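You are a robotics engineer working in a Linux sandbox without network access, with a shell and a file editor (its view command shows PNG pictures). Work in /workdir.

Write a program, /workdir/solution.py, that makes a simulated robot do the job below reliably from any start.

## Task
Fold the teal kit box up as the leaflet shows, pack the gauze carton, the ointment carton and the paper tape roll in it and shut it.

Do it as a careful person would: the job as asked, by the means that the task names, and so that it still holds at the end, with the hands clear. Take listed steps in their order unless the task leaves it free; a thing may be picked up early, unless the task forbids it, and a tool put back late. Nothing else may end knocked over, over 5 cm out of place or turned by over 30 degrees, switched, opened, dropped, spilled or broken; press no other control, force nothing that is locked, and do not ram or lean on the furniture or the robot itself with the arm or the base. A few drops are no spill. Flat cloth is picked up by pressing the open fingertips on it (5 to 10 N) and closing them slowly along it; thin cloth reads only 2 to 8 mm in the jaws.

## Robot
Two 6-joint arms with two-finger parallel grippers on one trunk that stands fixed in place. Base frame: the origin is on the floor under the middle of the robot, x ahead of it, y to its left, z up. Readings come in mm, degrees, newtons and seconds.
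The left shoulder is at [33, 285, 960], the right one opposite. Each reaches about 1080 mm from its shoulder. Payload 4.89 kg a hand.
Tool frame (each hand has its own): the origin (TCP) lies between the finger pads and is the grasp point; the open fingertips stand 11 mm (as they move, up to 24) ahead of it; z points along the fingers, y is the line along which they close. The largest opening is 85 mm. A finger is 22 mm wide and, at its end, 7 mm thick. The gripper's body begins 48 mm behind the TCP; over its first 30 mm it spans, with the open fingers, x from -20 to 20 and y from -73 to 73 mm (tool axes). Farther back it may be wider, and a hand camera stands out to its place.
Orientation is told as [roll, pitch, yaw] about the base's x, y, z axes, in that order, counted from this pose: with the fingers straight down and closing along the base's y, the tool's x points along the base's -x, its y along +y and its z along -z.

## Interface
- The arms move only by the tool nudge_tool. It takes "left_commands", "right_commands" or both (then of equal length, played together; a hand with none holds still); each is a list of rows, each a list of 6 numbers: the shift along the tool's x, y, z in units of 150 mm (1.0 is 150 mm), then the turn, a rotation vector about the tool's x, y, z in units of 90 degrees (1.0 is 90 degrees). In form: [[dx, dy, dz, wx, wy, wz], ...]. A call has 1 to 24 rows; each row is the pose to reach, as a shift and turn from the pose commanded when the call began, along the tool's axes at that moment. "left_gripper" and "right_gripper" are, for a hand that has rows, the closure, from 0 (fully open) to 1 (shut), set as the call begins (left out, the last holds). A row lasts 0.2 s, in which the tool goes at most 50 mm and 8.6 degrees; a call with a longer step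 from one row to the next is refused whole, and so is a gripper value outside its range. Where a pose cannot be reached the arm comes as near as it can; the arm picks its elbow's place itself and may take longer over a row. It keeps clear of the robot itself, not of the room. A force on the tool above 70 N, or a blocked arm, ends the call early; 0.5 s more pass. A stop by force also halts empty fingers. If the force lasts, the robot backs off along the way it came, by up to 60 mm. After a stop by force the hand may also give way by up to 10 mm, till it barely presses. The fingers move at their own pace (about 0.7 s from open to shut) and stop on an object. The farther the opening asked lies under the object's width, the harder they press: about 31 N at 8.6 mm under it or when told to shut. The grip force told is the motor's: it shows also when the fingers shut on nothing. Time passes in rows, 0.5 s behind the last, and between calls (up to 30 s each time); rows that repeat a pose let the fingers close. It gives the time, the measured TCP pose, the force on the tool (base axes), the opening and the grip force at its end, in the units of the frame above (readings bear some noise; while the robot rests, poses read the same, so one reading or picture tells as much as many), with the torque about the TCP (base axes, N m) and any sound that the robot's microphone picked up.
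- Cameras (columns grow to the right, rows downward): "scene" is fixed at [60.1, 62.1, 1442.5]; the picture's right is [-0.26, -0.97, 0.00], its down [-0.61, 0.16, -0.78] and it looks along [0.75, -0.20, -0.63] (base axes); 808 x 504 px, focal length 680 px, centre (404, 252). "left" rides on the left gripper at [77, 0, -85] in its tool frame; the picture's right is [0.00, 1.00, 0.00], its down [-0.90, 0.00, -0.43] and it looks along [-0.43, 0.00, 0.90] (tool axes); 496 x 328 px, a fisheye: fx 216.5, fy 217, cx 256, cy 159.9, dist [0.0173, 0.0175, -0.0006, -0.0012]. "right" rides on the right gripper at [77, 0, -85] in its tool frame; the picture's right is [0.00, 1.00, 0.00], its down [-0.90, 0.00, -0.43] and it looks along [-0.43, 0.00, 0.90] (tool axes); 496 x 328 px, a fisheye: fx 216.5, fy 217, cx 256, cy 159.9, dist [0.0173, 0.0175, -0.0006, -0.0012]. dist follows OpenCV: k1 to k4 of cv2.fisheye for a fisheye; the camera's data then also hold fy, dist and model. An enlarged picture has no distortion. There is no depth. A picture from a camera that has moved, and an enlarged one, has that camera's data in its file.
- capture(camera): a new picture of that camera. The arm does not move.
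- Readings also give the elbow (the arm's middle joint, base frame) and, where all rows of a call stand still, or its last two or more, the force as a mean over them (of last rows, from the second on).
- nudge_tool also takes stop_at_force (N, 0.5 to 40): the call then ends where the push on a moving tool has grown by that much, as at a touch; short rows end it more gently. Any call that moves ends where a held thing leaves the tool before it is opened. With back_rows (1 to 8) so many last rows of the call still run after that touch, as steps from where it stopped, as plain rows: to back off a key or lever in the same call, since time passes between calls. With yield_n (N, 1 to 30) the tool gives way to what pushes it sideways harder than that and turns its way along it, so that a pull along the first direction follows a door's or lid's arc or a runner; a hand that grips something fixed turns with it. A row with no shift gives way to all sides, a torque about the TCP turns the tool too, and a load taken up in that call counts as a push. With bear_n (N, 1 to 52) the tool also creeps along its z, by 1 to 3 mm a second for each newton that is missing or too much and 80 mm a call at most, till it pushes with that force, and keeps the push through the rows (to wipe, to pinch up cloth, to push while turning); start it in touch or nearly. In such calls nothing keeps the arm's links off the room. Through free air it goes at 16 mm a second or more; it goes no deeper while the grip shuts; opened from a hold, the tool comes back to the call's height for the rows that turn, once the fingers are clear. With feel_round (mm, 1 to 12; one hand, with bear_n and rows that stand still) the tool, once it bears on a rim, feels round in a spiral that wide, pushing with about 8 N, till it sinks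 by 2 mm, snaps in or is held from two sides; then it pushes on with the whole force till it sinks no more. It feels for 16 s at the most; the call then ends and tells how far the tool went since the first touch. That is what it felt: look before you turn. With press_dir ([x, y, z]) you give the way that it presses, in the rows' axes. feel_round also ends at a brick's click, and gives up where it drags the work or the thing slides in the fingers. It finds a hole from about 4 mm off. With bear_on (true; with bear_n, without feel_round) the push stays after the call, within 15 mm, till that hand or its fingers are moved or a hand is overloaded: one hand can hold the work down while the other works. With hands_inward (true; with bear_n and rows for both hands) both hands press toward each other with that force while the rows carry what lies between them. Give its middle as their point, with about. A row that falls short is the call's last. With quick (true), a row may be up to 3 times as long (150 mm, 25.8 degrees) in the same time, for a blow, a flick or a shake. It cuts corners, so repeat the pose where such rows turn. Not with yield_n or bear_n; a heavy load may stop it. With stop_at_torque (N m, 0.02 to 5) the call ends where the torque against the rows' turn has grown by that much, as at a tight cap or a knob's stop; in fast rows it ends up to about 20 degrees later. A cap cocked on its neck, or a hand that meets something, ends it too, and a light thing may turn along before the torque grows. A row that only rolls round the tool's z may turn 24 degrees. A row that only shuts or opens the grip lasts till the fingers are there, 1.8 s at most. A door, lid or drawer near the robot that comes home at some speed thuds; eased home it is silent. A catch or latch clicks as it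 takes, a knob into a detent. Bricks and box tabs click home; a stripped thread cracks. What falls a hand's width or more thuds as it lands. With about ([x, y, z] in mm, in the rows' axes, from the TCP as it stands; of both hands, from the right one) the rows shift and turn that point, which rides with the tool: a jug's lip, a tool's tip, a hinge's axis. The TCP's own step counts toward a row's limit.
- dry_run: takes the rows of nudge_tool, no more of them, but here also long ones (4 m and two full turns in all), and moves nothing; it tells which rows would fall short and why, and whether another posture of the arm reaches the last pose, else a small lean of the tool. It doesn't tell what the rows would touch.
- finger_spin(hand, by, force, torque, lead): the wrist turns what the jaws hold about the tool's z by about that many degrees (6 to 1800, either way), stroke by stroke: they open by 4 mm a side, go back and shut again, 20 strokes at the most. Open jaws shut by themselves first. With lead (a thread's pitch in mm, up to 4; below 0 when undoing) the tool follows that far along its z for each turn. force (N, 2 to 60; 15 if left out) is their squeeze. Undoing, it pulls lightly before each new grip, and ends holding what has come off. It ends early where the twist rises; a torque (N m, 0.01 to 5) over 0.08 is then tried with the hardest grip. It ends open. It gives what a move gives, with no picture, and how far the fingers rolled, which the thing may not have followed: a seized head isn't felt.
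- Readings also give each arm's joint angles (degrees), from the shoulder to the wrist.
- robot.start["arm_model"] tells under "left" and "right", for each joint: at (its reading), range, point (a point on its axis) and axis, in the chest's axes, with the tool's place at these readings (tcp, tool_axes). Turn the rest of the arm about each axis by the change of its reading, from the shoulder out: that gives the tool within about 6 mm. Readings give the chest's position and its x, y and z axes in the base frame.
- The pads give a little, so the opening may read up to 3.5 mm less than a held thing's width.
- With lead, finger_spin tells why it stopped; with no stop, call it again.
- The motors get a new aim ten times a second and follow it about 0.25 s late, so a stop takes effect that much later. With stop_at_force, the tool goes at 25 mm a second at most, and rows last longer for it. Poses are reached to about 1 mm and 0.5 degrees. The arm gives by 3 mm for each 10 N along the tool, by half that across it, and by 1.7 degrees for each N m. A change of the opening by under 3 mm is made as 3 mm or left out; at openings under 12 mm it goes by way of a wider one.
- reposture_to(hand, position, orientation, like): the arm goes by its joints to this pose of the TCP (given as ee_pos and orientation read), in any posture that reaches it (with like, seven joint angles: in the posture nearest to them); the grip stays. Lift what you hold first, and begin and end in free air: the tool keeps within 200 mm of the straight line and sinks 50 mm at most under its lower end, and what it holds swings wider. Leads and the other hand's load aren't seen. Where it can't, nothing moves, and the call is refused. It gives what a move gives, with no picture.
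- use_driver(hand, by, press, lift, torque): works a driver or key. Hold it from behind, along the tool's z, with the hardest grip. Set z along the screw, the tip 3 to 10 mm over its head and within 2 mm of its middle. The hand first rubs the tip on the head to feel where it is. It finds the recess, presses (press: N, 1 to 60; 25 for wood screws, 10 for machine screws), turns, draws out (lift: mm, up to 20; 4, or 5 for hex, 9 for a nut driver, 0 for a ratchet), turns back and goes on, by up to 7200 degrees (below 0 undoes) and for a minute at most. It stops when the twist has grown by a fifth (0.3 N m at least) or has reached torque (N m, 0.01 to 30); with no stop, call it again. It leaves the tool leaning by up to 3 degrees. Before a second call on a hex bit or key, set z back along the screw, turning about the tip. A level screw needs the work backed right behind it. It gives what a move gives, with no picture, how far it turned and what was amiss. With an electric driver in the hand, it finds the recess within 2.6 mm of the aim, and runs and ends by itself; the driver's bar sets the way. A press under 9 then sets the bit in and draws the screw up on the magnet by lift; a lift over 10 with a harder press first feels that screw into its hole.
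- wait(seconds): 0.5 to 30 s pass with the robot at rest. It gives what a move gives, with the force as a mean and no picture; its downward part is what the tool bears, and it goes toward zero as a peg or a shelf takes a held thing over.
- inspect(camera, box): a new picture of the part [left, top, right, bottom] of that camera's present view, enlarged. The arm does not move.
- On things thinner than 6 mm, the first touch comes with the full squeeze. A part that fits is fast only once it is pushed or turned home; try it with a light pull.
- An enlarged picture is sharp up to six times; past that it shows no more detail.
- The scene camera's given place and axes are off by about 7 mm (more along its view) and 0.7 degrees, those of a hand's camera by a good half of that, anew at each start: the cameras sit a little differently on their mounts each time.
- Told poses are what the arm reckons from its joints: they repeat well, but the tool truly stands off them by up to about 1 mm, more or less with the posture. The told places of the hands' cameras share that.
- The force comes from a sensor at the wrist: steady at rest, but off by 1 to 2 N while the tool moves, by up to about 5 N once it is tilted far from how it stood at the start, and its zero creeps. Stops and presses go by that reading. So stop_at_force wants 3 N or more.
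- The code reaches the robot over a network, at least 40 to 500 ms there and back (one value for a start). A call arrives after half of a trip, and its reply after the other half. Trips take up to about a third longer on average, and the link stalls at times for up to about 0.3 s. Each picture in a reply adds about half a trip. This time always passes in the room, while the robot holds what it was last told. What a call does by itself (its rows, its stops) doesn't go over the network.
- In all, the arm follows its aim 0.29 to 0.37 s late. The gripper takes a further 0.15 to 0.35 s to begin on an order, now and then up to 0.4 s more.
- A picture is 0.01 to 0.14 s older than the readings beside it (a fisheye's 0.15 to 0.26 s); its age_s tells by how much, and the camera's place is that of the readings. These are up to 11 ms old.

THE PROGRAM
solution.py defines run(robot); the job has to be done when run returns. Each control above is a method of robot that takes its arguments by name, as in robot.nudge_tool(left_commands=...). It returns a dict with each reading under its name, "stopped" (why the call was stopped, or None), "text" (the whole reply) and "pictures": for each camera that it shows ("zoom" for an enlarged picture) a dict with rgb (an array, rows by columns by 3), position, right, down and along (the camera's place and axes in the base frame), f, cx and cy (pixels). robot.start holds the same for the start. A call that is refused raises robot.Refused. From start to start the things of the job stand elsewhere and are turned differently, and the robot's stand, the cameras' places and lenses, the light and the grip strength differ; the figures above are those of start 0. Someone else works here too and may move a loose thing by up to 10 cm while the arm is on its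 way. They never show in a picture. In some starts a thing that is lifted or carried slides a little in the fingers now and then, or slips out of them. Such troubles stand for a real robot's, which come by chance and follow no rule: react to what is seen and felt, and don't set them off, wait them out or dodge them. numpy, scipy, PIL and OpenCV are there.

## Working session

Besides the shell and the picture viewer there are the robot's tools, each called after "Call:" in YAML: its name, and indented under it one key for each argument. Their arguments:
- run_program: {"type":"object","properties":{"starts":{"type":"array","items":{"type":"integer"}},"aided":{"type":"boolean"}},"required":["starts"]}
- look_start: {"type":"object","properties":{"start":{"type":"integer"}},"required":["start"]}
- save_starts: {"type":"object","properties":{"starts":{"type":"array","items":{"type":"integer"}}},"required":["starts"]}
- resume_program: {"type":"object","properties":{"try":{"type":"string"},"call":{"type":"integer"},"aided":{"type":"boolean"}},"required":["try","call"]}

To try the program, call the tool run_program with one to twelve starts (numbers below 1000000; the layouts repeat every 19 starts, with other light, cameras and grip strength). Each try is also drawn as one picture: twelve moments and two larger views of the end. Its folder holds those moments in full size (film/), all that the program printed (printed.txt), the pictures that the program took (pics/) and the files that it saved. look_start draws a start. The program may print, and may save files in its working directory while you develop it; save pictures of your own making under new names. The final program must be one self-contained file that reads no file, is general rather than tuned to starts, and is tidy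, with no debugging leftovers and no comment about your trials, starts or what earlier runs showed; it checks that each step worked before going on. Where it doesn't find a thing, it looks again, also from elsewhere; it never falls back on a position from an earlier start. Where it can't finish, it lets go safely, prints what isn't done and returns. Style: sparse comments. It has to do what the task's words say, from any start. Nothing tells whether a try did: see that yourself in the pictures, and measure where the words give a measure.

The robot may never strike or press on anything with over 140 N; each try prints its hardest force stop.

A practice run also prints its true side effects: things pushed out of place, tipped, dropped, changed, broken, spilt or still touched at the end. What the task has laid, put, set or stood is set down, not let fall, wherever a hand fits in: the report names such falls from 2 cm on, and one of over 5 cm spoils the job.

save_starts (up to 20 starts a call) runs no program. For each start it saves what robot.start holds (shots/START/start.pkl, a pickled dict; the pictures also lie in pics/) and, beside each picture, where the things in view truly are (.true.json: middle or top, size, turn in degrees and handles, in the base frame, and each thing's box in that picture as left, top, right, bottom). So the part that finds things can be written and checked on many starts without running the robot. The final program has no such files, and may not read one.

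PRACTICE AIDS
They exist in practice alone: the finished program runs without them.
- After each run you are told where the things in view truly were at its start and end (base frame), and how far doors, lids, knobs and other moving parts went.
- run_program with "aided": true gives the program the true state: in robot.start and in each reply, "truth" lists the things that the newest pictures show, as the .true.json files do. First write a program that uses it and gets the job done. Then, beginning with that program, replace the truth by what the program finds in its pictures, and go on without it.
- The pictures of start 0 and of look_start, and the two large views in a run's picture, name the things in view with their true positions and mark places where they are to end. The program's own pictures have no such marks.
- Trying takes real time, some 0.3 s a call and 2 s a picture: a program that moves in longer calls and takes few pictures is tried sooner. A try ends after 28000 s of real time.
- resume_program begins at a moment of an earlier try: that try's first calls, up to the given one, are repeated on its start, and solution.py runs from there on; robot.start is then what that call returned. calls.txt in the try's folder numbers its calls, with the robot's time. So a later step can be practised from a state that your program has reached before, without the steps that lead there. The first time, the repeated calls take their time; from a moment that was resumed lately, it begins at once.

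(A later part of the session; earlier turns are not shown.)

```bash
cd /workdir && cat sol/p8_job.py
```

```text
# ---------------------------------------------------------------- the job

# How far a crease is bent at first, and between which angles it should come to rest.
BENDS = {'side': (154, 85, 92), 'ear': (154, 88, 104), 'wing': (166, 92, 106), 'flap': (112, 52, 68)}
SPRING = 0.6  # the share of a bend that stays after it has been held for a while
EARS = ('far front ear', 'near front ear', 'far back ear', 'near back ear')
TRAY_STEPS = ('far side', 'near side', *EARS, 'front', 'inner')
LID_STEPS = ('back', 'far wing', 'near wing', 'flap')
STEPS = (*TRAY_STEPS, *LID_STEPS, 'lid')
AT_REST = {'side': 88, 'ear': 93, 'front': 48, 'inner': 97, 'back': 34, 'wing': 98, 'flap': 60, 'lid': 92}
TRAY_PLACES = {
    GAUZE: [(x, y, 2 * SKIN, yaw, 0) for x in (-38, -30) for y in (-20, -10) for yaw in range(0, 360, 90)],
    OINTMENT: [(x, y, 2 * SKIN, yaw, abs(x) / 20) for x in (-22, -8, 8, 22) for y in (44, 48) for yaw in (0, 180)],
    TAPE: [(x, y, 2 * SKIN, yaw, 0) for x in (32, 40, 48) for y in (-26, -18, -10) for yaw in range(0, 360, 30)],
}


def kind(name):
    return name.split()[-1]


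def ways_for(name, angles, bend=None):
    """The ways of the working and of the helping hand for the step that folds this panel."""
    bend = bend or BENDS.get(kind(name), (90,))[0]
    x, y = np.sign(PANELS[name].corners[0, :2])
    if name == 'lid':
        return shut_ways(angles), guide_ways(angles)
    if name != 'back':
        angles = angles | {'back': 0, 'lid': 0}
    if name == 'inner':
        return roll_ways(angles), press_ways(on_card((0, 25, 0), (0, 42, 1)), swept(angles, 'front', 90))
    if kind(name) in ('side', 'wing'):
        y = 0 if kind(name) == 'side' else 204
        worker = flip_ways(angles, name, bend, y)
        if x < 0 and angles[name] < 45:
            return worker, seesaw_ways(angles, name, bend, y)
        spots = (0, y, 0), (-20 * x, y, 1)
    elif kind(name) == 'ear':
        worker, spots = ear_ways(angles, name, bend), ((-10 * x, -20 * y, 0), (-35 * x, -35 * y, 1.5))
    else:
        worker = lift_ways(angles, name, bend)
        spots = ((0, 215, 0), (-10, 190, 1)) if name == 'flap' else ((10, 5 * y, 0), (0, -22 * y, 1))
    return worker, press_ways(on_card(*spots), swept(angles, name, bend))


def after(name, angles):
    """How the hinges usually stand after the step that folds this panel."""
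    more = {'side': dict.fromkeys(family(name)[1:], -26), 'wing': {'back': 4, 'lid': 0},
            'inner': dict.fromkeys(('front', 'near side', 'far side', *EARS[:2]), 90) | {'top': 83},
            'lid': {'back': 88, 'flap': 87}}
    return angles | {name: AT_REST[kind(name)]} | more.get(kind(name), {})


class Job(Bench):
    def __init__(self, robot):
        super().__init__(robot)
        self.stations, self.coming, self.locked = {}, [], False
        self.bends = {k: bend for k, (bend, _, _) in BENDS.items()}

    def station(self, along, direction):
        """The box's pose at a place along the table's edge, with its lid away from the robot or toward it."""
        return self.table @ frame(np.diag([1, direction, 1]), (-EDGE, along, 0))

    def direction(self, T):
        return np.sign(T[:3, 1] @ self.table[:3, 1])

    def along(self, T):
        return apply(np.linalg.inv(self.table), T[:3, 3])[1]

    def step_costs(self, name, angles, direction, places):
        """How hard a step is at and around each of these places."""
        ways, walls = ways_for(name, angles), self.walls()[:4]
        costs = np.full(len(places), NEVER)
        for k, along in enumerate(places):
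            T = self.station(along, direction)
            low, high = np.sort(apply(np.linalg.inv(self.table) @ T, [-177 * Y, 300 * Y])[:, 1])
            if low > self.ends[0] - 50 and high < self.ends[1] - 15:
                costs[k] = choose(T, walls, *ways, keep=40)[0] + 2 * len(self.in_the_way([T]))
        if costs.min() >= NEVER:
            raise NoWay(f'no place on the table suits the step for the {name}')
        padded = np.pad(np.minimum(costs, costs.min() + 40), 1, constant_values=costs.min() + 40)
        return np.convolve(padded, [0.3, 0.4, 0.3], 'valid') + NEVER * (costs >= NEVER)

    def plan_stations(self):
        """For each step, the place along the edge where the arms do it easily, with few moves in between."""
        places = np.arange(self.ends[0] + 100, self.ends[1] - 180, 22.0)
        moving = 14 * (places[:, None] != places) + np.abs(places[:, None] - places) / 60
        totals, angles, choices = np.abs(places - self.along(self.box.T)) / 60, Box(np.eye(4)).angles, []
        for name in STEPS:
            direction = self.direction(self.box.T) if name in TRAY_STEPS else 1
            choices.append((name, direction, (totals + moving).argmin(1)))
            totals = (totals + moving).min(1) + self.step_costs(name, angles, direction, places)
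            angles = after(name, angles)
        best = totals.argmin()
        for name, direction, came_from in reversed(choices):
            self.stations[name], best = self.station(places[best], direction), came_from[best]
        stops = [self.box.T] + [self.stations[name] for name in STEPS]
        self.coming = [T for start, goal in zip(stops, stops[1:]) if not np.allclose(start, goal)
                       for T in self.way_between(start, goal)]

    def way_between(self, start, goal):
        """The box's poses from one place to another; it turns round with its lid toward the leaflet."""
        inverse, middle = np.linalg.inv(self.table), 113 * Y
        first, last = inverse @ start, inverse @ goal
        turn = wrap(heading(first[:3, 1]) - heading(last[:3, 1]) - 60) + 60
        inward = apply(inverse, self.leaflet[:3, 3])[0] + 235 + EDGE
        poses = []
        for t in np.linspace(0, 1, 8 + int(abs(turn) / 10))[1:]:
            bulge = np.sin(np.radians((1 - t) * turn)) - (1 - t) * np.sin(np.radians(turn))
            place = (1 - t) * apply(first, middle) + t * apply(last, middle) + inward * bulge * X
            poses.append(self.table @ frame(rot((1 - t) * turn * Z) @ last[:3, :3], place) @ frame(p=-middle))
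        return poses

    def room_at(self, points, poses):
        """How far points of the table stay from the flat blank at these poses."""
        return clearance(np.asarray(points)[:, None], np.zeros(1), [b for T in poses for b in moved_blocks(T, card({}))])

    def in_the_way(self, poses, margin=30.0):
        return [name for name, pose in self.seen().items()
                if self.room_at(apply(pose, item_balls(name)[:, :3] * [1, 1, 0]), poses).min() < 10 + margin]

    def clear_way(self, poses):
        """Sets aside the items that the box would meet at these poses."""
        for name in self.in_the_way(poses, margin=15):
            self.sight(name)
            if name in self.in_the_way(poses, margin=15):
                self.shift_item(name, self.table, self.free_places(name, poses + self.coming), [])

    def is_at(self, goal, across, along):
        """Whether the box is that near to this pose, across the table's edge and along it."""
        marks = [(0, -130, 0), (0, 290, 0)]
        off = (apply(self.box.T, marks) - apply(goal, marks)) @ self.table[:3, :2]
        return (np.abs(off) < (across, along)).all()

    def slide(self, goal):
        """Brings the box to this pose, unless it is near enough."""
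        if np.linalg.det(goal @ self.box.T) < 0:
            self.box = self.box.mirrored()
        if self.is_at(goal, 7, 16):
            return
        for _ in range(12):
            poses = self.way_between(self.box.T, goal)
            self.clear_way(poses)
            if self.locked:
                self.carry(poses)
            else:
                self.drag(goal)
            if self.is_at(goal, 4.5, 12):
                return
        raise Failed('the box could not be slid to its place')

    def drag(self, goal):
        """Slides the blank toward this pose with a finger on its base and one on its lid."""
        distance, angle = gap(self.box.T, goal)
        share = min(1.1, 110 / max(distance, 1), 22 / max(angle, 1))
        strokes = [blend(np.eye(4), np.linalg.inv(self.box.T) @ goal, t * share) for t in np.linspace(0, 1, 6)[1:]]
        ways = []
        for y, inward in ((-40, 40), (232, -40)):
            spots = [(x, y + d, abs(x) / 15 + abs(d) / 15) for x in (0, -35, -70) for d in (0, inward)
                     if apply(np.linalg.inv(self.table) @ self.box.T, (x, y + d, 0))[0] < -20]
            if not spots:
                raise NoWay('the blank hangs too far over the edge')
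            ways.append(press_ways(on_card(*spots[:2]), card(self.box.angles), strokes=strokes))
        first, first_stages, second, second_stages = self.approach(*ways)
        stages = {first: first_stages, second: second_stages}
        depths = self.press({h: s[1][0] for h, s in stages.items()}, force=10)
        self.rig.move({h: [shifted(pose, -depths[h] * Z) for pose in s[2]] for h, s in stages.items()}, step=8, rest=2)
        self.lift_off(HANDS)
        self.box = Box(self.box.T @ blend(np.eye(4), strokes[-1], 0.9), self.box.angles)
        self.locate()

    def carry(self, poses):
        """Slides the tray by its front wall through these poses, or through the first of them that are in reach."""
        rig = self.rig
        for count in (len(poses), len(poses) * 2 // 3, len(poses) // 3):
            motions = [np.linalg.inv(self.box.T) @ T for T in poses[:count]]
            ways = carry_ways(motions)
            if choose(self.box.T, self.walls(), ways)[1]:
                break
        hand, (_, down, way) = self.approach(ways)
        rig.move({hand: down}, step=14, rest=2)
        rig.grip(hand, 4)
        rig.move({hand: way}, step=12, turn=4, rest=2)
        rig.grip(hand, 35)
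        self.lift_off([hand])
        self.box = Box(self.box.T @ motions[-1], self.box.angles)
        self.locate()

    def crease(self, name):
        """Bends a panel past its angle and holds it there, so that it springs back to where it should stand."""
        _, low, high = BENDS[kind(name)]
        if self.box.angles[name] < low:
            self.fold(name, self.bends[kind(name)], hold=10)
            missing = (low + high) / 2 - self.box.angles[name]
            if missing < 0.4 * low:
                self.bends[kind(name)] = min(self.bends[kind(name)] + np.clip(missing / SPRING, -10, 14), 174)
        return self.box.angles[name] >= low

    def raise_wall(self, name):
        self.fold(name, 90)
        return self.box.angles[name] > 20

    def fold(self, name, bend, hold=0):
        """One hand holds the box down while the other bends a panel and lets it go again."""
        rig, angles = self.rig, self.box.angles
        ways = ways_for(name, angles, bend)
        worker, (_, outside, start, up, back, out), helper, stages = self.approach(*ways)
        if ways[1].opening:
            _, down, tilted, flat, off = stages
            rig.move({helper: down}, rest=1)
            rig.move({helper: tilted, worker: outside}, turn=3, rest=1)
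            rig.move({worker: start}, step=8, rest=1)
            rig.move({helper: flat}, turn=3, rest=1)
        else:
            self.press({helper: stages[1][0]})
            rig.move({worker: outside}, step=18, rest=1)
            rig.move({worker: start})
            off = stages[0]
        rig.move({worker: up}, step=6, rest=1)
        if hold:
            rig.wait(hold)
        rig.move({worker: back})
        rig.move({worker: out}, step=15)
        rig.move({helper: off}, step=15, rest=2)
        rig.trail = []
        self.box = Box(self.box.T, after(name, angles))
        self.locate([name] + [n for n in family(name)[1:] if kind(n) == 'ear'], scan=range(-30, 126, 5))

    def lay_lid_flat(self):
        """The wings and the flap can only be worked on a lid that lies on the table."""
        if self.lid_height() > 22:
            holding = press_ways(on_card((0, -10, 0), (0, 15, 1)), card(self.box.angles))
            worker, (above, down), helper, stages = self.approach(lower_ways(self.box.angles), holding)
            self.press({helper: stages[1][0]})
            self.rig.move({worker: [*down, shifted(down[-1], -2 * Z)]}, step=8, rest=1)
            self.rig.wait(8)
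            self.rig.move({worker: above}, step=15)
            self.lift_off([helper])
            self.box = self.box.moved(angles={'back': 4, 'lid': 0})
            self.locate(['back', 'lid'], scan=range(0, 41, 4))
        return self.lid_height() < 30

    def lid_height(self):
        return apply(panel_frame('lid', self.box.angles), 204 * Y)[2]

    def roll_over(self):
        """Rolls the inner wall over the ears and presses its tabs into their slots."""
        rig = self.rig
        rig.heard = ''
        worker, (_, over, down, pinch, out), helper, stages = self.approach(*ways_for('inner', self.box.angles))
        self.press({helper: stages[1][0]})
        rig.move({worker: over[0]}, step=18, rest=1)
        rig.move({worker: over}, step=6)
        rig.move({worker: down}, step=4, rest=1)
        for pose, opening in zip(pinch, (28, 18, 0)):
            rig.move({worker: pose}, step=2, rest=3, grip={worker: opening})
        rig.move({worker: out[0]}, rest=3, grip={worker: 30})
        rig.move({worker: out, helper: stages[0]}, rest=2)
        rig.trail = []
        self.box = Box(self.box.T, after('inner', self.box.angles))
        for x, force in ((0, 18), (-45, 22), (20, 26), (0, 34)):
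            if rig.heard.count('click') < 2:
                hand, (_, touch, _) = self.approach(press_ways([(x, -70.5, WALL_TOP, 0)], card(self.box.angles), most=8))
                self.press({hand: touch[0]}, force)
                self.lift_off([hand])
        self.locked = rig.heard.count('click') >= 2
        return self.locked

    def free_places(self, name, poses):
        """Places on the table, in its axes, that are well clear of the box at these poses and of the other things."""
        spots = grid(np.arange(-470, -50, 30), np.arange(self.ends[0] + 70, self.ends[1] - 70, 30), [0])
        points = apply(self.table, spots)
        reach = np.min([np.linalg.norm((points - ARM_BASE * MIRROR[h])[:, :2], axis=1) for h in HANDS], 0)
        room = np.minimum(self.room_at(points, poses) - 30,
                          clearance(points[:, None] + 5 * Z, np.zeros(1), self.walls(but=name))) - SIZES[name][0] / 2
        costs = (strain(room - 10, 70) + np.maximum(reach - 780, 0) / 10
                 + np.linalg.norm(points - self.items[name][:3, 3], axis=1) / 100)
        return [(*spots[k], yaw, costs[k]) for k in np.argsort(costs)[:16] if costs[k] < NEVER for yaw in range(0, 360, 30)]

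    def plan_shift(self, name, T, places, blocks):
        """The easiest way to take an item to one of the places: its grasp, the hand, and the two parts of the move."""
        pose, walls, best = self.items[name], self.walls(but=name), (NEVER, None)
        near = moved_blocks(np.linalg.inv(pose) @ self.box.T, card(self.box.angles))
        tall = [b for b in near if b[0][2, 3] + np.abs(b[0][2, :3]) @ b[1] > 8]
        for grasp in grasps(name) if places else ():
            cost = abs(grasp.lean) / 8
            if cost >= best[0]:
                continue
            take, put = grasp.taking(tall), grasp.putting(places, blocks)
            for hand in HANDS:
                taken = choose(pose, walls, take, hands=[hand])
                placed = choose(T, walls[:4] if blocks else walls, put, hands=[hand]) if taken[1] else taken
                total = cost + taken[0] + placed[0]
                if total < best[0]:
                    best = total, (grasp, hand, (take, taken[2]), (put, placed[2]))
        if best[1] is None:
            raise NoWay(f'the arms cannot bring the {name} there')
        return best[1]

    def shift_item(self, name, T, places, blocks):
        """Picks an item up and sets it down at one of the places (x, y, z, yaw, cost) in the axes T."""
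        rig = self.rig
        for _ in range(6):
            grasp, hand, (take, taking), (put, putting) = self.plan_shift(name, T, places, blocks)
            before = self.items[name]
            rig.travel({hand: in_room(before, take.make(*taking)[0][0])}, self.obstacles(), {hand: take.opening})
            arrived = rig.target[hand]
            self.sight(name)
            if max(gap(before, self.items[name])) > 12 or max(gap(arrived, rig.target[hand])) > 1:
                continue
            try:
                self.take(hand, grasp, *(in_room(self.items[name], stage) for stage in take.make(*taking)[1:]))
                self.items[name] = None
                self.put(hand, grasp, *(in_room(T, stage) for stage in put.make(*putting)))
            except Slipped:
                self.items[name] = frame(before[:3, :3], [*rig.pose(hand)[:2, 3], before[2, 3]])
                rig.load[hand] = ()
                rig.grip(hand, max(rig.opening[hand], grasp.width + 8))
                self.lift_off([hand])
                self.sight(name)
                continue
            except Failed:
                self.items[name] = before
                raise
            self.items[name] = in_room(T, frame(rot(putting[3] * Z), putting[:3]))
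            return self.sight(name)
        raise Failed(f'the {name} could not be moved')

    def take(self, hand, grasp, down, up):
        rig = self.rig
        rig.move({hand: down[:2]}, step=15, rest=1)
        if rig.move({hand: down[2]}, step=5, stop_at_force=6):
            raise Slipped('the fingers met something on their way down')
        for opening in (grasp.width + 6, *np.arange(grasp.width - 2.5, grasp.width - 14, -3.5)):
            rig.grip(hand, opening)
            if rig.holds(hand) and opening < grasp.width:
                break
        rig.load[hand] = grasp.load
        rig.move({hand: up}, step=10, rest=2)
        if not rig.holds(hand):
            raise Slipped('the fingers are empty')

    def put(self, hand, grasp, above, down, up):
        rig = self.rig
        rig.travel({hand: above[0]}, self.obstacles(), step=25)
        if not rig.holds(hand):
            raise Slipped('the fingers are empty')
        rig.move({hand: down[1]}, rest=2)
        rig.move({hand: shifted(down[2], -1.5 * Z)}, step=2.5, stop_at_force=4)
        rig.load[hand] = ()
        rig.grip(hand, grasp.width + 8)
        rig.trail = []
        rig.move({hand: up}, step=12, rest=2)
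        rig.trail = []

    def packed(self, name):
        """Whether an item lies in the tray, clear of the places that the lid's wings and flap will take."""
        rim = apply(np.linalg.inv(self.box.T) @ self.items[name], item_balls(name)[:, :3])
        return (np.abs(rim[:, 0]).max() + 10 < 80) and rim[:, 1].min() - 10 > -58 and rim[:, 1].max() + 10 < 72

    def pack(self, name):
        if self.items[name] is None:
            self.sight(name)
        if not self.packed(name):
            others = [item_block(n, np.linalg.inv(self.box.T) @ pose, 1) for n, pose in self.seen().items() if n != name]
            blocks = others + card(self.box.angles, [n for n in NAMES if n not in ('base', 'back', 'lid')])
            try:
                self.shift_item(name, self.box.T, TRAY_PLACES[name], blocks)
            except NoWay:
                self.rig.draw_back()
                lid = [(x, 190, 2 * SKIN, yaw, 0) for x in (-20, 0, 20) for yaw in range(0, 360, 30)]
                self.shift_item(name, self.box.T, lid, blocks)
            self.locate()
        return self.packed(name)

    def shut(self):
        rig = self.rig
        ways = ways_for('lid', self.box.angles)
        pusher, (_, under, up, over, flap_in, home, out), guide, (_, hold, leaning, upright, off) = self.approach(*ways)
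        depth = self.press({guide: hold[0]})[guide]
        leaning, upright = ([shifted(pose, -depth * Z) for pose in stage] for stage in (leaning, upright))
        rig.move({pusher: under[0]}, step=18, rest=1)
        rig.move({pusher: under[1]})
        rig.move({pusher: up}, step=12)
        rig.move({pusher: over, guide: leaning}, rest=1)
        rig.move({pusher: flap_in, guide: upright}, step=4, turn=3, rest=1)
        rig.move({guide: off}, step=6)
        rig.move({pusher: home}, step=4, rest=2)
        rig.move({pusher: out}, step=6, rest=2)
        rig.trail = []
        self.box = Box(self.box.T, after('lid', self.box.angles))
        self.locate(['lid', 'back'], scan=range(30, 96, 5))
        return self.is_shut()

    def is_shut(self):
        return self.box.angles['back'] > 82 and self.box.angles['back'] + self.box.angles['lid'] > 176

    def push_in(self):
        """Pushes the shut box all the way onto the table."""
        distance = self.overhang() + 25
        if distance > 15:
            hand, (_, down, way, off) = self.approach(push_ways(distance))
            self.rig.move({hand: down}, step=15, rest=1)
            self.rig.move({hand: way}, step=6, rest=1)
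            self.rig.move({hand: off})
            self.lift_off([hand])
            self.box = self.box.moved(-distance * self.box.T[:3, 0])
            self.locate(['lid'])
        return self.overhang() < 0

    def overhang(self):
        return apply(np.linalg.inv(self.table), self.box.corners(['base']))[:, 0].max()

    def persist(self, action, *names, station=None):
        """Tries a step till it has worked. After trouble the hands draw back and the box is looked for again."""
        trouble = Failed('it did not come out as it should')
        for _ in range(6):
            try:
                if station:
                    self.slide(self.stations[station])
                if action(*names):
                    return
            except Failed as error:
                trouble = error
                self.note_trouble(error)
                self.rig.draw_back()
                self.locate()
        raise trouble

    def note_trouble(self, error):
        pass

    def prepare(self):
        self.survey()
        self.plan_stations()
        self.persist(lambda: self.clear_way(self.coming) or True)

    def fold_panel(self, name):
        if name == 'inner':
            self.persist(self.roll_over, station=name)
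        elif name in ('front', 'back'):
            self.persist(self.raise_wall, name, station=name)
        else:
            self.persist(self.crease, name, station=name)
        if name in LID_STEPS:
            self.persist(self.lay_lid_flat)

    def put_in(self, name):
        self.persist(self.pack, name, station='lid')

    def close(self):
        self.persist(self.shut, station='lid')
        self.persist(self.push_in)
        if not self.is_shut():
            raise Failed('the lid has come up again')

    def let_go(self):
        """Takes both hands well clear of the box."""
        self.rig.draw_back()
        if self.leaflet is not None:
            self.rig.travel({h: chain(h, REST)[0] for h in HANDS}, self.obstacles())


def run(robot):
    job = Job(robot)
    steps = [('finding the things', job.prepare)]
    steps += [(f'folding the {name} panel', job.fold_panel, name) for name in STEPS[:-1]]
    steps += [(f'packing the {name}', job.put_in, name) for name in SIZES]
    steps += [('shutting the box', job.close)]
    try:
        while steps:
            _, action, *names = steps[0]
            action(*names)
            steps.pop(0)
        print('The box is folded, packed and shut.')
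    except (Failed, robot.Refused) as trouble:
        print(f"Stopped: {trouble}. Not done: {', '.join(step[0] for step in steps)}.")
    try:
        job.let_go()
    except (Failed, robot.Refused) as trouble:
        print(f'The hands could not go to rest: {trouble}.')
```

```bash
cd /workdir && cat sol/p3_view.py; cat sol/d_hooks.py; cat tb.py mk.py ed.py
```

```text
# ---------------------------------------------------------------- pictures

class View:
    """A picture with its camera. Mount is the frame in which that camera's error is constant;
    balls (x, y, z, radius) cover the arms."""

    def __init__(self, camera, picture, mount, errors, balls):
        self.camera, self.errors = camera, errors
        self.rgb = cv2.GaussianBlur(picture['rgb'].astype(np.float32), (0, 0), 0.8)
        self.told = frame(np.column_stack([picture[k] for k in ('right', 'down', 'along')]), picture['position'])
        self.mount = frame(mount, picture['position'])
        self.focal = np.array([picture['f'], picture.get('fy', picture['f'])])
        self.centre = np.array([picture['cx'], picture['cy']]) - 0.5
        self.fisheye = picture['dist'] if picture.get('model') == 'fisheye' else None
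        self.size = np.array(self.rgb.shape[1::-1])
        self.pixels = np.stack(np.meshgrid(*(np.arange(1.5, n, 4) for n in self.size)), -1)
        self.clear = ~self.covered(balls)

    def covered(self, balls):
        """A coarse mask of what these balls hide."""
        offsets = balls[:, :3] - self.eye()
        sines = balls[:, 3] / np.linalg.norm(offsets, axis=1)
        outside = sines < 0.7
        return (self.rays(self.pixels) @ unit(offsets[outside]).T > np.sqrt(1 - sines[outside] ** 2)).any(-1)

    def pose(self, error=None):
        error = self.errors[self.camera] if error is None else error
        return self.mount @ frame(rot(error[3:6]), error[:3]) @ np.linalg.inv(self.mount) @ self.told

    def eye(self):
        return self.pose()[:3, 3]

    def project(self, points, error=None):
        T = self.pose(error)
        P = (np.asarray(points, float) - T[:3, 3]) @ T[:3, :3]
        if self.fisheye is None:
            return self.centre + self.focal * P[..., :2] / np.maximum(P[..., 2:], 1)
        off = np.arctan2(np.hypot(P[..., :1], P[..., 1:2]), P[..., 2:])
        return self.centre + self.focal * unit(P[..., :2]) * off * np.polyval([*self.fisheye[::-1], 1], off ** 2)

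    def rays(self, pixels):
        m = (pixels - self.centre) / self.focal
        if self.fisheye is None:
            rays = np.concatenate([m, np.ones_like(m[..., :1])], -1)
        else:
            off = radius = np.linalg.norm(m, axis=-1, keepdims=True)
            for _ in range(4):
                off = radius / np.polyval([*self.fisheye[::-1], 1], off ** 2)
            rays = np.concatenate([unit(m) * np.sin(off), np.cos(off)], -1)
        return unit(rays) @ self.pose()[:3, :3].T

    def on_plane(self, pixels, height):
        rays, eye = self.rays(pixels), self.eye()
        return eye + rays * (height - eye[2]) / np.minimum(rays[..., 2:], -1e-3)

    def inside(self, pixels):
        inside = ((pixels > 3) & (pixels < self.size - 4)).all(-1)
        if self.fisheye is not None:
            inside &= np.linalg.norm(pixels - self.centre, axis=-1) < 1.08 * self.focal[0]
        return inside

    def shows(self, pixels):
        cells = (np.clip(pixels, 0, self.size - 4) // 4).astype(int)
        return self.inside(pixels) & self.clear[cells[..., 1], cells[..., 0]]

    def sample(self, points):
        """The colours at points of the room; NaN where they are out of sight."""
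        pixels = self.project(points)
        return np.where(self.shows(pixels)[..., None], self.colours(pixels), np.nan)

    def colours(self, pixels):
        flat = pixels.reshape(-1, 2).astype(np.float32)
        rows = np.resize(flat, (len(flat) // 1024 + 1, 1024, 2))
        found = cv2.remap(self.rgb, rows, None, cv2.INTER_LINEAR).reshape(-1, 3)[:len(flat)]
        return found.reshape(pixels.shape[:-1] + (3,))


def tealness(rgb):
    r, g, b = np.moveaxis(rgb, -1, 0)
    return (g - r - 1.5 * np.maximum(b - 1.2 * g, 0)) / (g + r + 25)


def rim_samples():
    """Points along the panels' outlines: panel index, place, outward direction, and whether it is a cut."""
    rows = []
    for index, panel in enumerate(PANELS.values()):
        for a, b, normal in zip(panel.corners, panel.ends, panel.normals):
            count = int(np.linalg.norm(b - a) / 5)
            for t in (np.arange(1, count) / count):
                p = a + t * (b - a)
                on_tab = NAMES[index] == 'inner' and normal[1] < -0.9 and 31 < abs(p[0]) < 70
                if not on_tab:
                    rows.append((index, p, normal, not any(o.holds(p + 0.5 * normal) for o in PANELS.values())))
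    return [np.array(column) for column in zip(*rows)]


def face_samples():
    flat = grid(np.arange(-132, 140, 24), np.arange(-165, 300, 20), [0])
    rows = [(index, p) for index, panel in enumerate(PANELS.values()) for p in flat[panel.holds(flat, -2)]]
    return [np.array(column) for column in zip(*rows)]


RIM_PANEL, RIM_POINT, RIM_OUT, RIM_CUT = rim_samples()
FACE_PANEL, FACE_POINT = face_samples()


def placed(box, panels, points):
    frames = np.array(list(box.frames.values()))[panels]
    return np.einsum('nij,nj->ni', frames[:, :3, :3], points) + frames[:, :3, 3]


def first_hit(box, eye, rays):
    """How far each ray goes till it meets the card."""
    nearest = np.full(len(rays), np.inf)
    for name, F in box.frames.items():
        start, along = (eye - F[:3, 3]) @ F[:3, :3], rays @ F[:3, :3]
        far = -start[2] / np.where(np.abs(along[:, 2]) < 1e-6, 1e-6, along[:, 2])
        hit = (far > 0) & PANELS[name].holds(start + far[:, None] * along, 0.5)
        nearest = np.where(hit, np.minimum(nearest, far), nearest)
    return nearest


def outline(box, view, names=NAMES):
    """The rim samples at which a teal face should end in this view, with their pixels and pixel normals."""
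    eye = view.eye()
    chosen = np.isin(RIM_PANEL, [NAMES.index(n) for n in names])
    panels, flat, out, cut = RIM_PANEL[chosen], RIM_POINT[chosen], RIM_OUT[chosen], RIM_CUT[chosen]
    middle = placed(box, panels, flat)
    facing = dot(placed(box, panels, flat + Z) - middle, unit(eye - middle))
    lift = SKIN * np.sign(facing)[:, None] * Z
    P = placed(box, panels, flat + lift)
    pixels, along, beyond, across = view.project(
        [P] + [placed(box, panels, flat + d) for d in (lift + np.cross(out, Z), lift + out, -lift)])
    normals = unit(along - pixels)[:, ::-1] * [1, -1]
    scale = dot(beyond - pixels, normals)
    normals *= np.sign(scale)[:, None]
    within = placed(box, panels, flat + lift - 2.5 * out) - eye
    seen = first_hit(box, eye, unit(within)) > np.linalg.norm(within, axis=1) - 2
    ends = np.isinf(first_hit(box, eye, view.rays(pixels + 4 * normals)))
    ends |= cut & (dot(across - pixels, normals) > 2)
    good = view.shows(pixels) & seen & ends & (np.abs(facing) > 0.12)
    return panels[good], (flat + lift)[good], pixels[good], normals[good]


def teal_ends(view, pixels, normals, reach):
    """Along each normal, where teal gives way to something else; NaN where it does not."""
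    steps = np.arange(-reach - 3, reach + 3.1, 0.5)
    rgb = view.colours(pixels[:, None] + steps[:, None] * normals[:, None])
    teal, green = tealness(rgb), rgb[..., 1] - rgb[..., 0]
    fall = green[:, 2:-6] - green[:, 6:-2]
    before, fall, after = fall[:, :-2], fall[:, 1:-1], fall[:, 2:]
    inner, outer, steps = teal[:, :-10], teal[:, 10:], steps[5:-5]
    edge = (inner > 0.1) & (outer < 0.65 * inner) & (fall > 4) & (fall >= before) & (fall >= after)
    best = np.arange(len(pixels)), (edge * fall / (1 + (steps / reach) ** 2)).argmax(1)
    finer = 0.25 * (after - before) / np.maximum(2 * fall - before - after, 1e-3)
    return np.where(edge, steps + finer, np.nan)[best]


def fit_box(box, views, hinges=(), reaches=(8, 5, 3, 2, 1.5), cameras=(), height=1e-3):
    """Fits the box's place, hinges and the named cameras' errors to the teal outline. Hinges and height tell how
    unsure these are; reaches are in mm. Gives the box and the standard deviations of x, y, yaw and the hinges."""
    hinges, cameras = dict(hinges), list(cameras)
    errors, expected = views[0].errors, box.angles
    first_error = 4 + len(hinges)
    prior = np.array([30, 30, 10, height, *hinges.values()]
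                     + [v for c in cameras for v in ([8] * 3 + [0.7] * 3 if c == 'scene' else [4] * 3 + [0.4] * 3)])

    def state(x):
        moved = box.moved((x[0], x[1], x[3]), x[2], {h: box.angles[h] + a for h, a in zip(hinges, x[4:])})
        return moved, {c: errors[c] + e for c, e in zip(cameras, x[first_error:].reshape(-1, 6))}

    for reach in reaches:
        matches = []
        for view in views:
            panels, flat, pixels, normals = outline(box, view)
            if len(panels) > 5:
                size = np.linalg.norm(placed(box, panels, flat) - view.eye(), axis=1) / view.focal[0]
                found = teal_ends(view, pixels, normals, np.clip(reach / np.median(size), 2.5, 40))
                ok = np.isfinite(found)
                matches.append((view, panels[ok], flat[ok], normals[ok], (dot(pixels, normals) + found)[ok], size[ok]))
        if sum(len(m[1]) for m in matches) < 20:
            return box, prior[np.r_[:3, 4:first_error]]

        def misfit(x):
            moved, tried = state(x)
            return np.concatenate([(dot(v.project(placed(moved, panels, flat), tried.get(v.camera)), normals) - at) * size
                                   for v, panels, flat, normals, at, size in matches])

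        r = misfit(0 * prior)
        J = np.column_stack([(misfit(0.01 * e) - r) / 0.01 for e in np.eye(len(prior))])
        noise = np.hypot(1.0, np.concatenate([m[5] for m in matches]))
        offset = np.r_[np.zeros(4), [box.angles[h] - expected[h] for h in hinges], *(errors[c] for c in cameras)]
        x = 0 * prior
        for _ in range(6):
            w = 1 / (1 + ((r + J @ x) / (0.4 * reach * noise)) ** 2) ** 2 / noise ** 2
            H = J.T @ (w[:, None] * J) + np.diag(prior ** -2)
            x = -np.linalg.solve(H, J.T @ (w * r) + offset / prior ** 2)
        box, tried = state(x)
        errors.update(tried)
    return box, np.sqrt(np.diag(np.linalg.inv(H)))[np.r_[:3, 4:first_error]]


def support(box, views, names=NAMES, reach=1.5):
    """How many of the outline's samples find their edge, and how many there are."""
    found = total = 0
    for view in views:
        panels, flat, pixels, normals = outline(box, view, names)
        if len(panels):
            size = np.median(np.linalg.norm(placed(box, panels, flat) - view.eye(), axis=1)) / view.focal[0]
            found += np.isfinite(teal_ends(view, pixels, normals, max(reach / size, 1.5))).sum()
            total += len(panels)
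    return found, total


def scan_hinge(box, views, name, angles):
    """The box with that angle of a hinge at which most of its panels' outline is found."""
    def merit(tried):
        found, total = support(tried, views, reach=2.5)
        return found - 0.6 * (total - found)

    return max((box.moved(angles={name: angle}) for angle in (box.angles[name], *angles)), key=merit)


def search_box(box, views, radius, yaws):
    """The place near this box at which most of its faces fall on teal."""
    shifts = grid(*[span(-radius, radius, 12)] * 2, [0])
    best = []
    for yaw in yaws:
        points = placed(box.moved(yaw=yaw), FACE_PANEL, FACE_POINT) + shifts[:, None]
        score = 0
        for view in views:
            score += np.nan_to_num(np.clip(tealness(view.sample(points)), -0.05, 0.2), nan=0.08).sum(1)
        best.append((score.max(), yaw, tuple(shifts[score.argmax()])))
    _, yaw, shift = max(best)
    return box.moved(shift, yaw)


def teal_patch(view, height):
    """The middle of the largest teal patch, taken to lie on the table, or None."""
    mask = cv2.morphologyEx((tealness(view.rgb) > 0.17).astype(np.uint8), cv2.MORPH_OPEN, np.ones((5, 5), np.uint8))
    count, labels, stats, _ = cv2.connectedComponentsWithStats(mask)
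    if count < 2:
        return None
    pixels = np.argwhere(labels == 1 + stats[1:, cv2.CC_STAT_AREA].argmax())[::7, ::-1]
    return np.median(view.on_plane(pixels.astype(float), height), axis=0)


# ---- dev hooks
import pickle,time,traceback
np.set_printoptions(suppress=True,precision=1,linewidth=200)
TRUTH={}; LOG=open('log.txt','w',buffering=1)
def log(*a): print(*a,file=LOG)
class Spy:
    def __init__(s,r): s.r=r; s.n=0; s.start=r.start; s.take(r.start); s.Refused=r.Refused
    def take(s,d):
        t=d.get('truth') or []
        if isinstance(t,dict): t=t.get('things',t)
        for x in t: TRUTH[x['name']]=x
        return d
    def __getattr__(s,name):
        def call(**k):
            s.n+=1; d=s.take(getattr(s.r,name)(**k))
            if d.get('stopped') and 'as was asked' not in d['stopped']: log('  STOP',s.n,d['stopped'][:70])
            for l in d['text'].splitlines():
                if l.startswith('heard'): log('  ',s.n,l[:50])
            if name=='nudge_tool':
                F=[np.linalg.norm(d[h+'_force']) for h in HANDS]
                if max(F)>32: log('   force',s.n,np.array(d['left_force']),np.array(d['right_force']))
            return d
        return call
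def true_angles(box):
    near,far=('right','left') if np.linalg.det(box.T)>0 else ('left','right')
    key={'front':'front wall','top':'wall top','inner':'inner wall','back':'back wall','lid':'lid'}
    out={}
    for n in NAMES[1:]:
        k=key.get(n,n.replace('near',near).replace('far',far).replace('wing','lid wing'))
        t=TRUTH.get('teal kit box '+k) if n!='flap' else next((v for m,v in TRUTH.items() if 'flap' in m),None)
        if t and 'now' in t: out[n]=t['now']
    return out
def short(n): return ''.join(w[0] for w in n.split()) if ' ' in n else n
def _report(self,box,spread,hinges,found,total,attempt):
    t=TRUTH.get('teal kit box'); A=true_angles(box) if t else {}
    e=f"err {box.T[:2,3]-t['centre'][:2]} {wrap(heading(box.T[:3,1])-90-t['yaw']):.1f}" if t else ''
    L=np.linalg.inv(self.table)@box.T
    log(f' {self.rig.robot.n} see{attempt or ""} {L[0,3]:.0f},{L[1,3]:.0f},{wrap(heading(L[:3,0])):.1f}',e,f'{found/max(total,1):.2f}/{total} sd{spread.max():.1f}',
        *[f"{short(h)}={box.angles[h]:.0f}"+(f"({A[h]:.0f})" if h in A else '') for h in box.angles if h in hinges or (abs(A.get(h,box.angles[h])-box.angles[h])>5)])
Bench.report=_report
Job.note_trouble=lambda self,e: log(' TROUBLE',self.rig.robot.n,type(e).__name__,str(e)[:70],'in',*[f.name for f in traceback.extract_tb(e.__traceback__) if f.name!='g'][-4:])
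def _ri(self,name):
    P=self.items[name]; t=TRUTH.get(name); L=np.linalg.inv(self.box.T)@P
    log(f' {self.rig.robot.n} {name[:5]} box {L[0,3]:.0f},{L[1,3]:.0f},{wrap(heading(L[:3,0]),180):.0f}',f"err {P[:2,3]-t['centre'][:2]} {wrap(heading(P[:3,0])-t['yaw'],90):.0f} z{t['centre'][2]:.0f}" if t else '')
Bench.report_item=_ri
_pics=Bench.pictures; _better=Bench.better_pictures
def _dumping(f):
    def g(self,points):
        V=f(self,points)
        if DUMP: pickle.dump(([dict(v.__dict__,rgb=v.rgb.round().astype(np.uint8),pixels=None) for v in V],self.box.T,self.box.angles,dict(TRUTH)),open(f'v{self.rig.robot.n:03d}.pkl','wb'))
        return V
    return g
Bench.pictures=_dumping(_pics); Bench.better_pictures=_dumping(_better); DUMP=True
_plan=Bench.plan
def _planned(self,*a,**k):
    P=_plan(self,*a,**k); log('   plan',*[f'{h[0]}{[round(float(v)) for v in c]}'.replace(' ','') for h,_,c in P]); return P
Bench.plan=_planned
_ps=Job.plan_shift
def _pls(self,*a,**k):
    P=_ps(self,*a,**k); log('   plan',P[1][0],'turn',P[0].turn,'lean',P[0].lean,*[[round(float(v)) for v in c[1]] for c in P[2:]]); return P
Job.plan_shift=_pls
_st=Job.plan_stations
def _pst(self):
    inv=np.linalg.inv(self.table)
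    log('room: edge',self.table[:3,3],round(heading(self.table[:3,1]),1),'ends',np.round(self.ends),'leaflet',apply(inv,self.leaflet[:3,3]).round(),'box',apply(inv,self.box.T[:3,3]).round(),{n[0]:apply(inv,P[:3,3])[:2].round().tolist() for n,P in self.seen().items()})
    for n in self.seen(): _ri(self,n)
    _st(self); log('stations',*[f'{short(n)}:{self.along(self.stations[n]):.0f}' for n in STEPS],'d',self.direction(self.box.T))
Job.plan_stations=_pst
STATES={}
def dump(j): return dict(T=j.box.T,angles=j.box.angles,table=j.table,ends=j.ends,leaflet=j.leaflet,items=j.items,errors=j.rig.errors,bends=j.bends,stations=j.stations,coming=j.coming,opening=j.rig.opening,target=j.rig.target,locked=float(j.locked))
def plain(v): return {k:plain(x) for k,x in v.items()} if isinstance(v,dict) else np.round(v,5).tolist() if v is not None else None
def restore(j,d):
    j.box=Box(np.array(d['T']),d['angles']); j.table=np.array(d['table']); j.ends=d['ends']; j.leaflet=np.array(d['leaflet'])
    j.items={k:None if v is None else np.array(v) for k,v in d['items'].items()}; j.bends=d['bends']; j.rig.opening.update(d['opening'])
    j.stations={k:np.array(T) for k,T in d['stations'].items()}; j.coming=[np.array(T) for T in d['coming']]; j.locked=bool(d['locked'])
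    for k,v in d['errors'].items(): j.rig.errors[k][:]=v
def traced(cls,name):
    f=getattr(cls,name)
    def g(self,*a,**k):
        STATES[self.rig.robot.n]=plain(dump(self)) if self.table is not None else None
        pickle.dump(STATES,open('states.pkl','wb'))
        log(f'#{self.rig.robot.n} {name}',*[x if isinstance(x,str) else round(x) for x in a if isinstance(x,(str,int,float))])
        return f(self,*a,**k)
    setattr(cls,name,g)
for _n in ('plan_stations','drag','fold','lay_lid_flat','roll_over','carry','shut','shift_item','push_in','let_go'):
    if hasattr(Job,_n): traced(Job,_n)
_run=run
def run(robot):
    r=Spy(robot); r.n+=FIRST
    try:
        if not CODE: _run(r)
        else:
            j=Job(r)
            if STATE: restore(j,STATE)
            try: exec(CODE,globals()|{'j':j,'robot':r})
            finally: STATES[r.n]=plain(dump(j)); pickle.dump(STATES,open('states.pkl','wb'))
    except Exception: print(traceback.format_exc()[-400:]); log(traceback.format_exc()); robot.capture(camera='scene')
    t=TRUTH.get('teal kit box')
    if t: log('#',r.n,'end',{short(k):round(v) for k,v in true_angles(Box(np.eye(4))).items()})
import pickle,json,time,sys,glob,os
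for p in sorted(glob.glob('sol/p[1-8]*.py')):
    if 'survey' not in p: exec(compile(open(p).read(),p,'exec'))
np.set_printoptions(suppress=True,precision=1,linewidth=200)
class Still:
    def __init__(s,n): s.start=pickle.load(open(f'shots/{n}/start.pkl','rb'))
def truth(s):
    T={}
    for c in ('scene','left','right'):
        for t in json.load(open(f'shots/{s}/pics/000_{c}.true.json'))['things']: T[t['name']]=t
    return T
def sheet(I,cols,w,h=.64,name='/tmp/a.png'):
    I=[cv2.resize(np.clip(np.nan_to_num(i),0,255).astype(np.uint8),(w,int(w*h)),interpolation=cv2.INTER_AREA) for i in I]
    while len(I)%cols: I.append(I[0]*0)
    cv2.imwrite(name,np.vstack([np.hstack(I[k:k+cols]) for k in range(0,len(I),cols)])[:,:,::-1])
def first(s):
    f=f'/tmp/first{s}.pkl'
    rig=Rig(Still(s)); V=list(rig.first_view.values())
    if os.path.exists(f):
        T,E=pickle.load(open(f,'rb')); rig.errors.update(E); return rig,V,Box(T)
    b=search_box(Box(frame(p=teal_patch(V[0],740))),V,110,range(0,360,8))
    b,sd=fit_box(b,V,reaches=(20,12,8,5,3,2),cameras=rig.errors,height=20)
    pickle.dump((b.T,rig.errors),open(f,'wb'))
    return rig,V,b
def restored(run,call=None):
    f=glob.glob(f'runs/{run}*/states.pkl')[0]; S=pickle.load(open(f,'rb')); d=S[call or max(S)]; s=int(f.split('start')[1].split('/')[0].split('_')[0])%19
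    j=Job(Still(s)); j.box=Box(np.array(d['T']),d['angles']); j.table=np.array(d['table']); j.ends=d['ends']; j.leaflet=np.array(d['leaflet'])
    j.items={k:None if v is None else np.array(v) for k,v in d['items'].items()}; j.rig.opening.update(d['opening']); j.rig.target={h:np.array(v) for h,v in d['target'].items()}; j.rig.aim=dict(j.rig.target)
    j.stations={k:np.array(T) for k,T in d['stations'].items()}; j.coming=[np.array(T) for T in d['coming']]; j.locked=bool(d['locked']); return j
import sys,glob,pickle
# mk.py ["stmt;;stmt" [RUN CALL]]  -> solution.py with dev hooks
s=''.join(open(p).read() for p in sorted(glob.glob('sol/p[1-8]*.py')))+open('sol/d_hooks.py').read()
s+=f"\nCODE={(sys.argv[1].replace(';;',chr(10)) if len(sys.argv)>1 else '')!r}\n"
if len(sys.argv)>2:
    S=pickle.load(open(glob.glob(f'runs/{sys.argv[2]}*/states.pkl')[0],'rb')); s+=f'STATE={S[int(sys.argv[3])]!r}\nFIRST={sys.argv[3]}\n'
else: s+='STATE=None\nFIRST=0\n'
open('solution.py','w').write(s)
def edit(p,*pairs):
    s=open(p).read()
    for a,b in pairs:
        assert s.count(a)==1,(p,a,s.count(a))
        s=s.replace(a,b)
    open(p,'w').write(s)
def between(p,a,b):
    s=open(p).read(); i=s.index(a); return s[i:s.index(b,i)] if b else s[i:]
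P1,P2,P3,P4,P5,P6,P7,P8=sorted(__import__('glob').glob('sol/p[1-8]*.py')); D='sol/d_hooks.py'
```

```bash
cd /workdir && ls runs | tail -12; ls runs/036_start1 | head -60; cat runs/036_start1/log.txt | cut -c1-200 | head -120
```

```text
031_start0
031_start2
032_start0
033_start0
034_start0
035_start0
036_start1
036_start12
036_start2
036_start4
036_start7
036_start9
calls.txt
film
film.png
log.txt
pics
printed.txt
solution.py
states.pkl
v035.pkl
v040.pkl
v055.pkl
v061.pkl
v068.pkl
v073.pkl
v081.pkl
v089.pkl
v101.pkl
v111.pkl
v125.pkl
v132.pkl
v146.pkl
v152.pkl
v168.pkl
v175.pkl
v189.pkl
v195.pkl
v209.pkl
v216.pkl
v228.pkl
v237.pkl
v256.pkl
v266.pkl
v275.pkl
v285.pkl
v298.pkl
v316.pkl
v329.pkl
v332.pkl
v339.pkl
v346.pkl
v352.pkl
v366.pkl
v371.pkl
v389.pkl
v402.pkl
v416.pkl
v419.pkl
v433.pkl
v447.pkl
   plan l[0,0,3,120,0,0]
#32 plan_stations
room: edge [ 576.9 -229.1  739.6] -45.1 ends [-428.  548.] leaflet [-355.   90.    0.] box [-168.   44.    0.] {'g': [-75.0, 399.0], 'o': [-195.0, 469.0], 'p': [-99.0, -325.0]}
 32 gauze box 134,-342,90 err [1.1 1.1] -1 z751
 32 ointm box 23,-425,23 err [-1.7  6.6] 15 z750
 32 paper box 26,375,52 err [0.5 1. ] 19 z749
stations fs:-42 ns:-42 ffe:-42 nfe:-42 fbe:-42 nbe:-42 front:-42 inner:-42 back:-42 fw:-42 nw:-42 flap:-42 lid:-42 d -1.0
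 35 paper box 26,374,52 err [ 0.5 -0. ] 19 z749
#35 shift_item paper tape roll
   plan l turn 0 lean 0 [0, 0, 0, 0] [-320, -358, 0, 0]
 40 paper box 26,373,52 err [ 1.5 -0. ] 19 z749
 55 paper box -198,381,7 err [0.5 0.3] 18 z749
#55 drag
   plan r[0,-40,3,0,0,0] l[0,232,3,0,0,0]
 61 see -168,44,6.7 err [1.  0.5] -0.4 0.98/488 sd0.1
 68 see -91,-10,3.0 err [ 0.4 -0.5] -0.0 0.98/457 sd0.1
#68 drag
   plan r[0,-40,3,0,0,0] l[0,232,3,0,0,0]
 73 see -91,-10,3.0 err [ 0.4 -0.5] -0.0 0.97/480 sd0.1
 81 see -48,-40,0.4 err [0.9 0.2] 0.3 0.97/462 sd0.1
#81 fold far side 154
   plan l[0,35,30] r[90,0]
 89 see -49,-40,0.4 err [1.  0.6] 0.3 0.91/581 sd0.1
 101 see -46,-40,0.4 err [0.2 0.1] 0.3 0.94/582 sd0.6 fs=86(86) ffe=-11(-10) fbe=-10(-10)
#101 fold near side 159
   plan l[180,45,15] r[0,0,3,0,-15,-15]
 111 see -45,-39,0.4 err [ 0.2 -0.2] 0.3 0.92/580 sd0.2
 125 see -46,-39,0.3 err [-0.4  0.3] 0.3 0.94/581 sd0.9 ns=87(88) nfe=-16(-17) nbe=-16(-17)
#125 fold far front ear 154
   plan l[270,0,0] r[10,20,3,210,30,0]
 132 see -46,-39,0.4 err [0.  0.4] 0.4 0.82/486 sd0.2
 146 see -47,-39,0.4 err [0.4 0.3] 0.3 0.88/437 sd0.6 ffe=92(91)
#146 fold near front ear 161
   plan r[0,0,0] l[-10,20,3,180,0,30]
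 152 see -47,-39,0.4 err [0.3 0.4] 0.3 0.92/461 sd0.2
 168 see -47,-39,0.7 err [ 0.8 -0.1] -0.3 0.93/569 sd0.6 nfe=97(96)
#168 fold far back ear 160
   plan l[0,0,0] r[10,-20,3,180,0,-30]
 175 see -47,-39,0.7 err [ 0.7 -0.3] -0.4 0.97/633 sd0.1
 189 see -47,-39,0.7 err [ 0.1 -0.1] -0.4 0.93/554 sd0.7 fbe=95(94)
#189 fold near back ear 161
   plan l[0,0,0] r[-10,-20,3,0,0,-30]
 195 see -48,-39,0.8 err [ 0.2 -0. ] -0.3 0.96/479 sd0.2
 209 see -48,-39,0.8 err [ 0.4 -0.2] -0.3 0.95/507 sd0.6 nbe=97(96)
#209 fold front 90
   plan r[180,60,-12] l[10,-5,3,30,0,0]
 216 see -47,-38,0.6 err [ 0.2 -0.7] -0.5 0.91/619 sd0.2
 228 see -47,-39,0.5 err [ 0.3 -0.3] 0.4 0.91/576 sd0.4 front=45(45)
#228 roll_over
   plan r[0,0] l[0,42,3,240,0,30]
 237 see -47,-38,0.5 err [ 0.3 -0.4] 0.5 0.97/493 sd0.2
  STOP 250 stopped in row 17 (right hand): the held thing left the tool; the comm
   plan l[0,-70,51,0,0,0]
 256 see -45,-37,0.3 err [0.8 0.9] 0.2 0.85/551 sd0.3 front=85(52) top=83(57) inner=97(35)
   plan l[-45,-70,51,0,0,0]
 266 see -45,-39,0.2 err [0.2 1. ] 0.2 0.79/579 sd0.2 front=81(50) top=83(57) inner=97(35)
   plan l[20,-70,51,0,0,0]
 275 see -45,-40,0.4 err [0.1 1. ] 0.3 0.82/527 sd0.2 front=80(50) top=83(57) inner=97(35)
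   plan l[0,-70,51,0,0,0]
 285 see -44,-42,0.3 err [0.3 0.1] 0.3 0.83/591 sd0.2 front=79(49) top=83(57) inner=97(35)
#291 roll_over
   plan r[0,0] l[0,42,3,300,0,30]
 298 see -44,-44,0.3 err [ 0.7 -0.3] 0.3 0.77/492 sd0.2 front=80(49) top=83(57) inner=97(35)
   plan l[0,-70,51,0,0,0]
 316 see -44,-47,0.4 err [ 20.8 -20.3] 0.4 0.37/555 sd0.7 front=89(40) top=83(51) inner=97(32)
 329 see1 -44,-76,0.5 err [0.1 0.6] 0.4 0.81/1026 sd0.2 front=130(40) top=67(51) inner=97(32)
 TROUBLE 329 Failed the box has moved in persist roll_over approach
 332 see -43,-76,0.3 err [-0.1 -0.2] 0.2 0.77/711 sd0.2 front=130(40) top=67(51) inner=97(32)
#332 drag
   plan r[0,0,3,0,0,0] l[0,232,3,0,0,0]
 339 see -43,-76,0.4 err [0. 0.] 0.4 0.83/472 sd0.3 front=130(40) top=67(51) inner=97(32)
 346 see -48,-42,0.5 err [0.1 0.2] 0.5 0.81/497 sd0.3 front=130(41) top=67(51) inner=97(32)
#346 roll_over
   plan r[0,0] l[0,42,3,300,0,30]
 352 see -48,-42,0.6 err [0.3 0.5] 0.6 0.65/519 sd0.3 front=130(41) top=67(51) inner=97(32)
 366 see1 -48,-42,0.6 err [0.6 0.3] 0.5 0.90/980 sd0.3 front=103(41) top=99(51) inner=97(32)
 371 see -48,-42,0.5 err [0.2 0.4] 0.5 0.73/467 sd0.2 front=102(41) top=99(51) inner=97(32)
   plan l[0,-70,51,0,0,0]
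 389 see -49,-43,0.8 err [ 20.4 -18.6] 0.7 0.37/554 sd1.1 front=90(40) top=83(53) inner=97(32)
 402 see1 -49,-37,0.6 err [ 24.5 -23.4] 0.5 0.42/1106 sd0.6 front=89(40) top=67(53) inner=121(32) nbe=127(95) ffe=83(92) fbe=70(94)
 416 see2 -48,-36,0.5 err [ 24.5 -24.1] 0.5 0.47/1157 sd0.6 front=89(40) top=68(53) inner=121(32) nbe=119(95) ffe=83(92) fbe=53(94)
 TROUBLE 416 Failed the box was not found again in persist roll_over approach locate
 419 see -47,-43,0.0 err [ 18.2 -20.5] -0.0 0.30/714 sd1.0 front=90(40) top=83(53) inner=97(32) fs=90(80)
 433 see1 -49,-36,0.6 err [ 24.9 -24. ] 0.5 0.47/1151 sd0.6 front=90(40) top=68(53) inner=121(32) nbe=119(95) ffe=83(92) fbe=78(94)
 447 see2 -49,-36,0.6 err [ 24.9 -23.8] 0.5 0.47/1153 sd0.6 front=90(40) top=68(53) inner=121(32) nbe=119(95) ffe=83(92) fbe=53(94)
#447 let_go
# 447 end {'front': 40, 'top': 53, 'inner': 32, 'back': 0, 'lid': 0, 'flap': 0, 'ns': 80, 'nfe': 92, 'nbe': 94, 'nw': 0, 'fs': 89, 'ffe': 87, 'fbe': 95, 'fw': 0}
```

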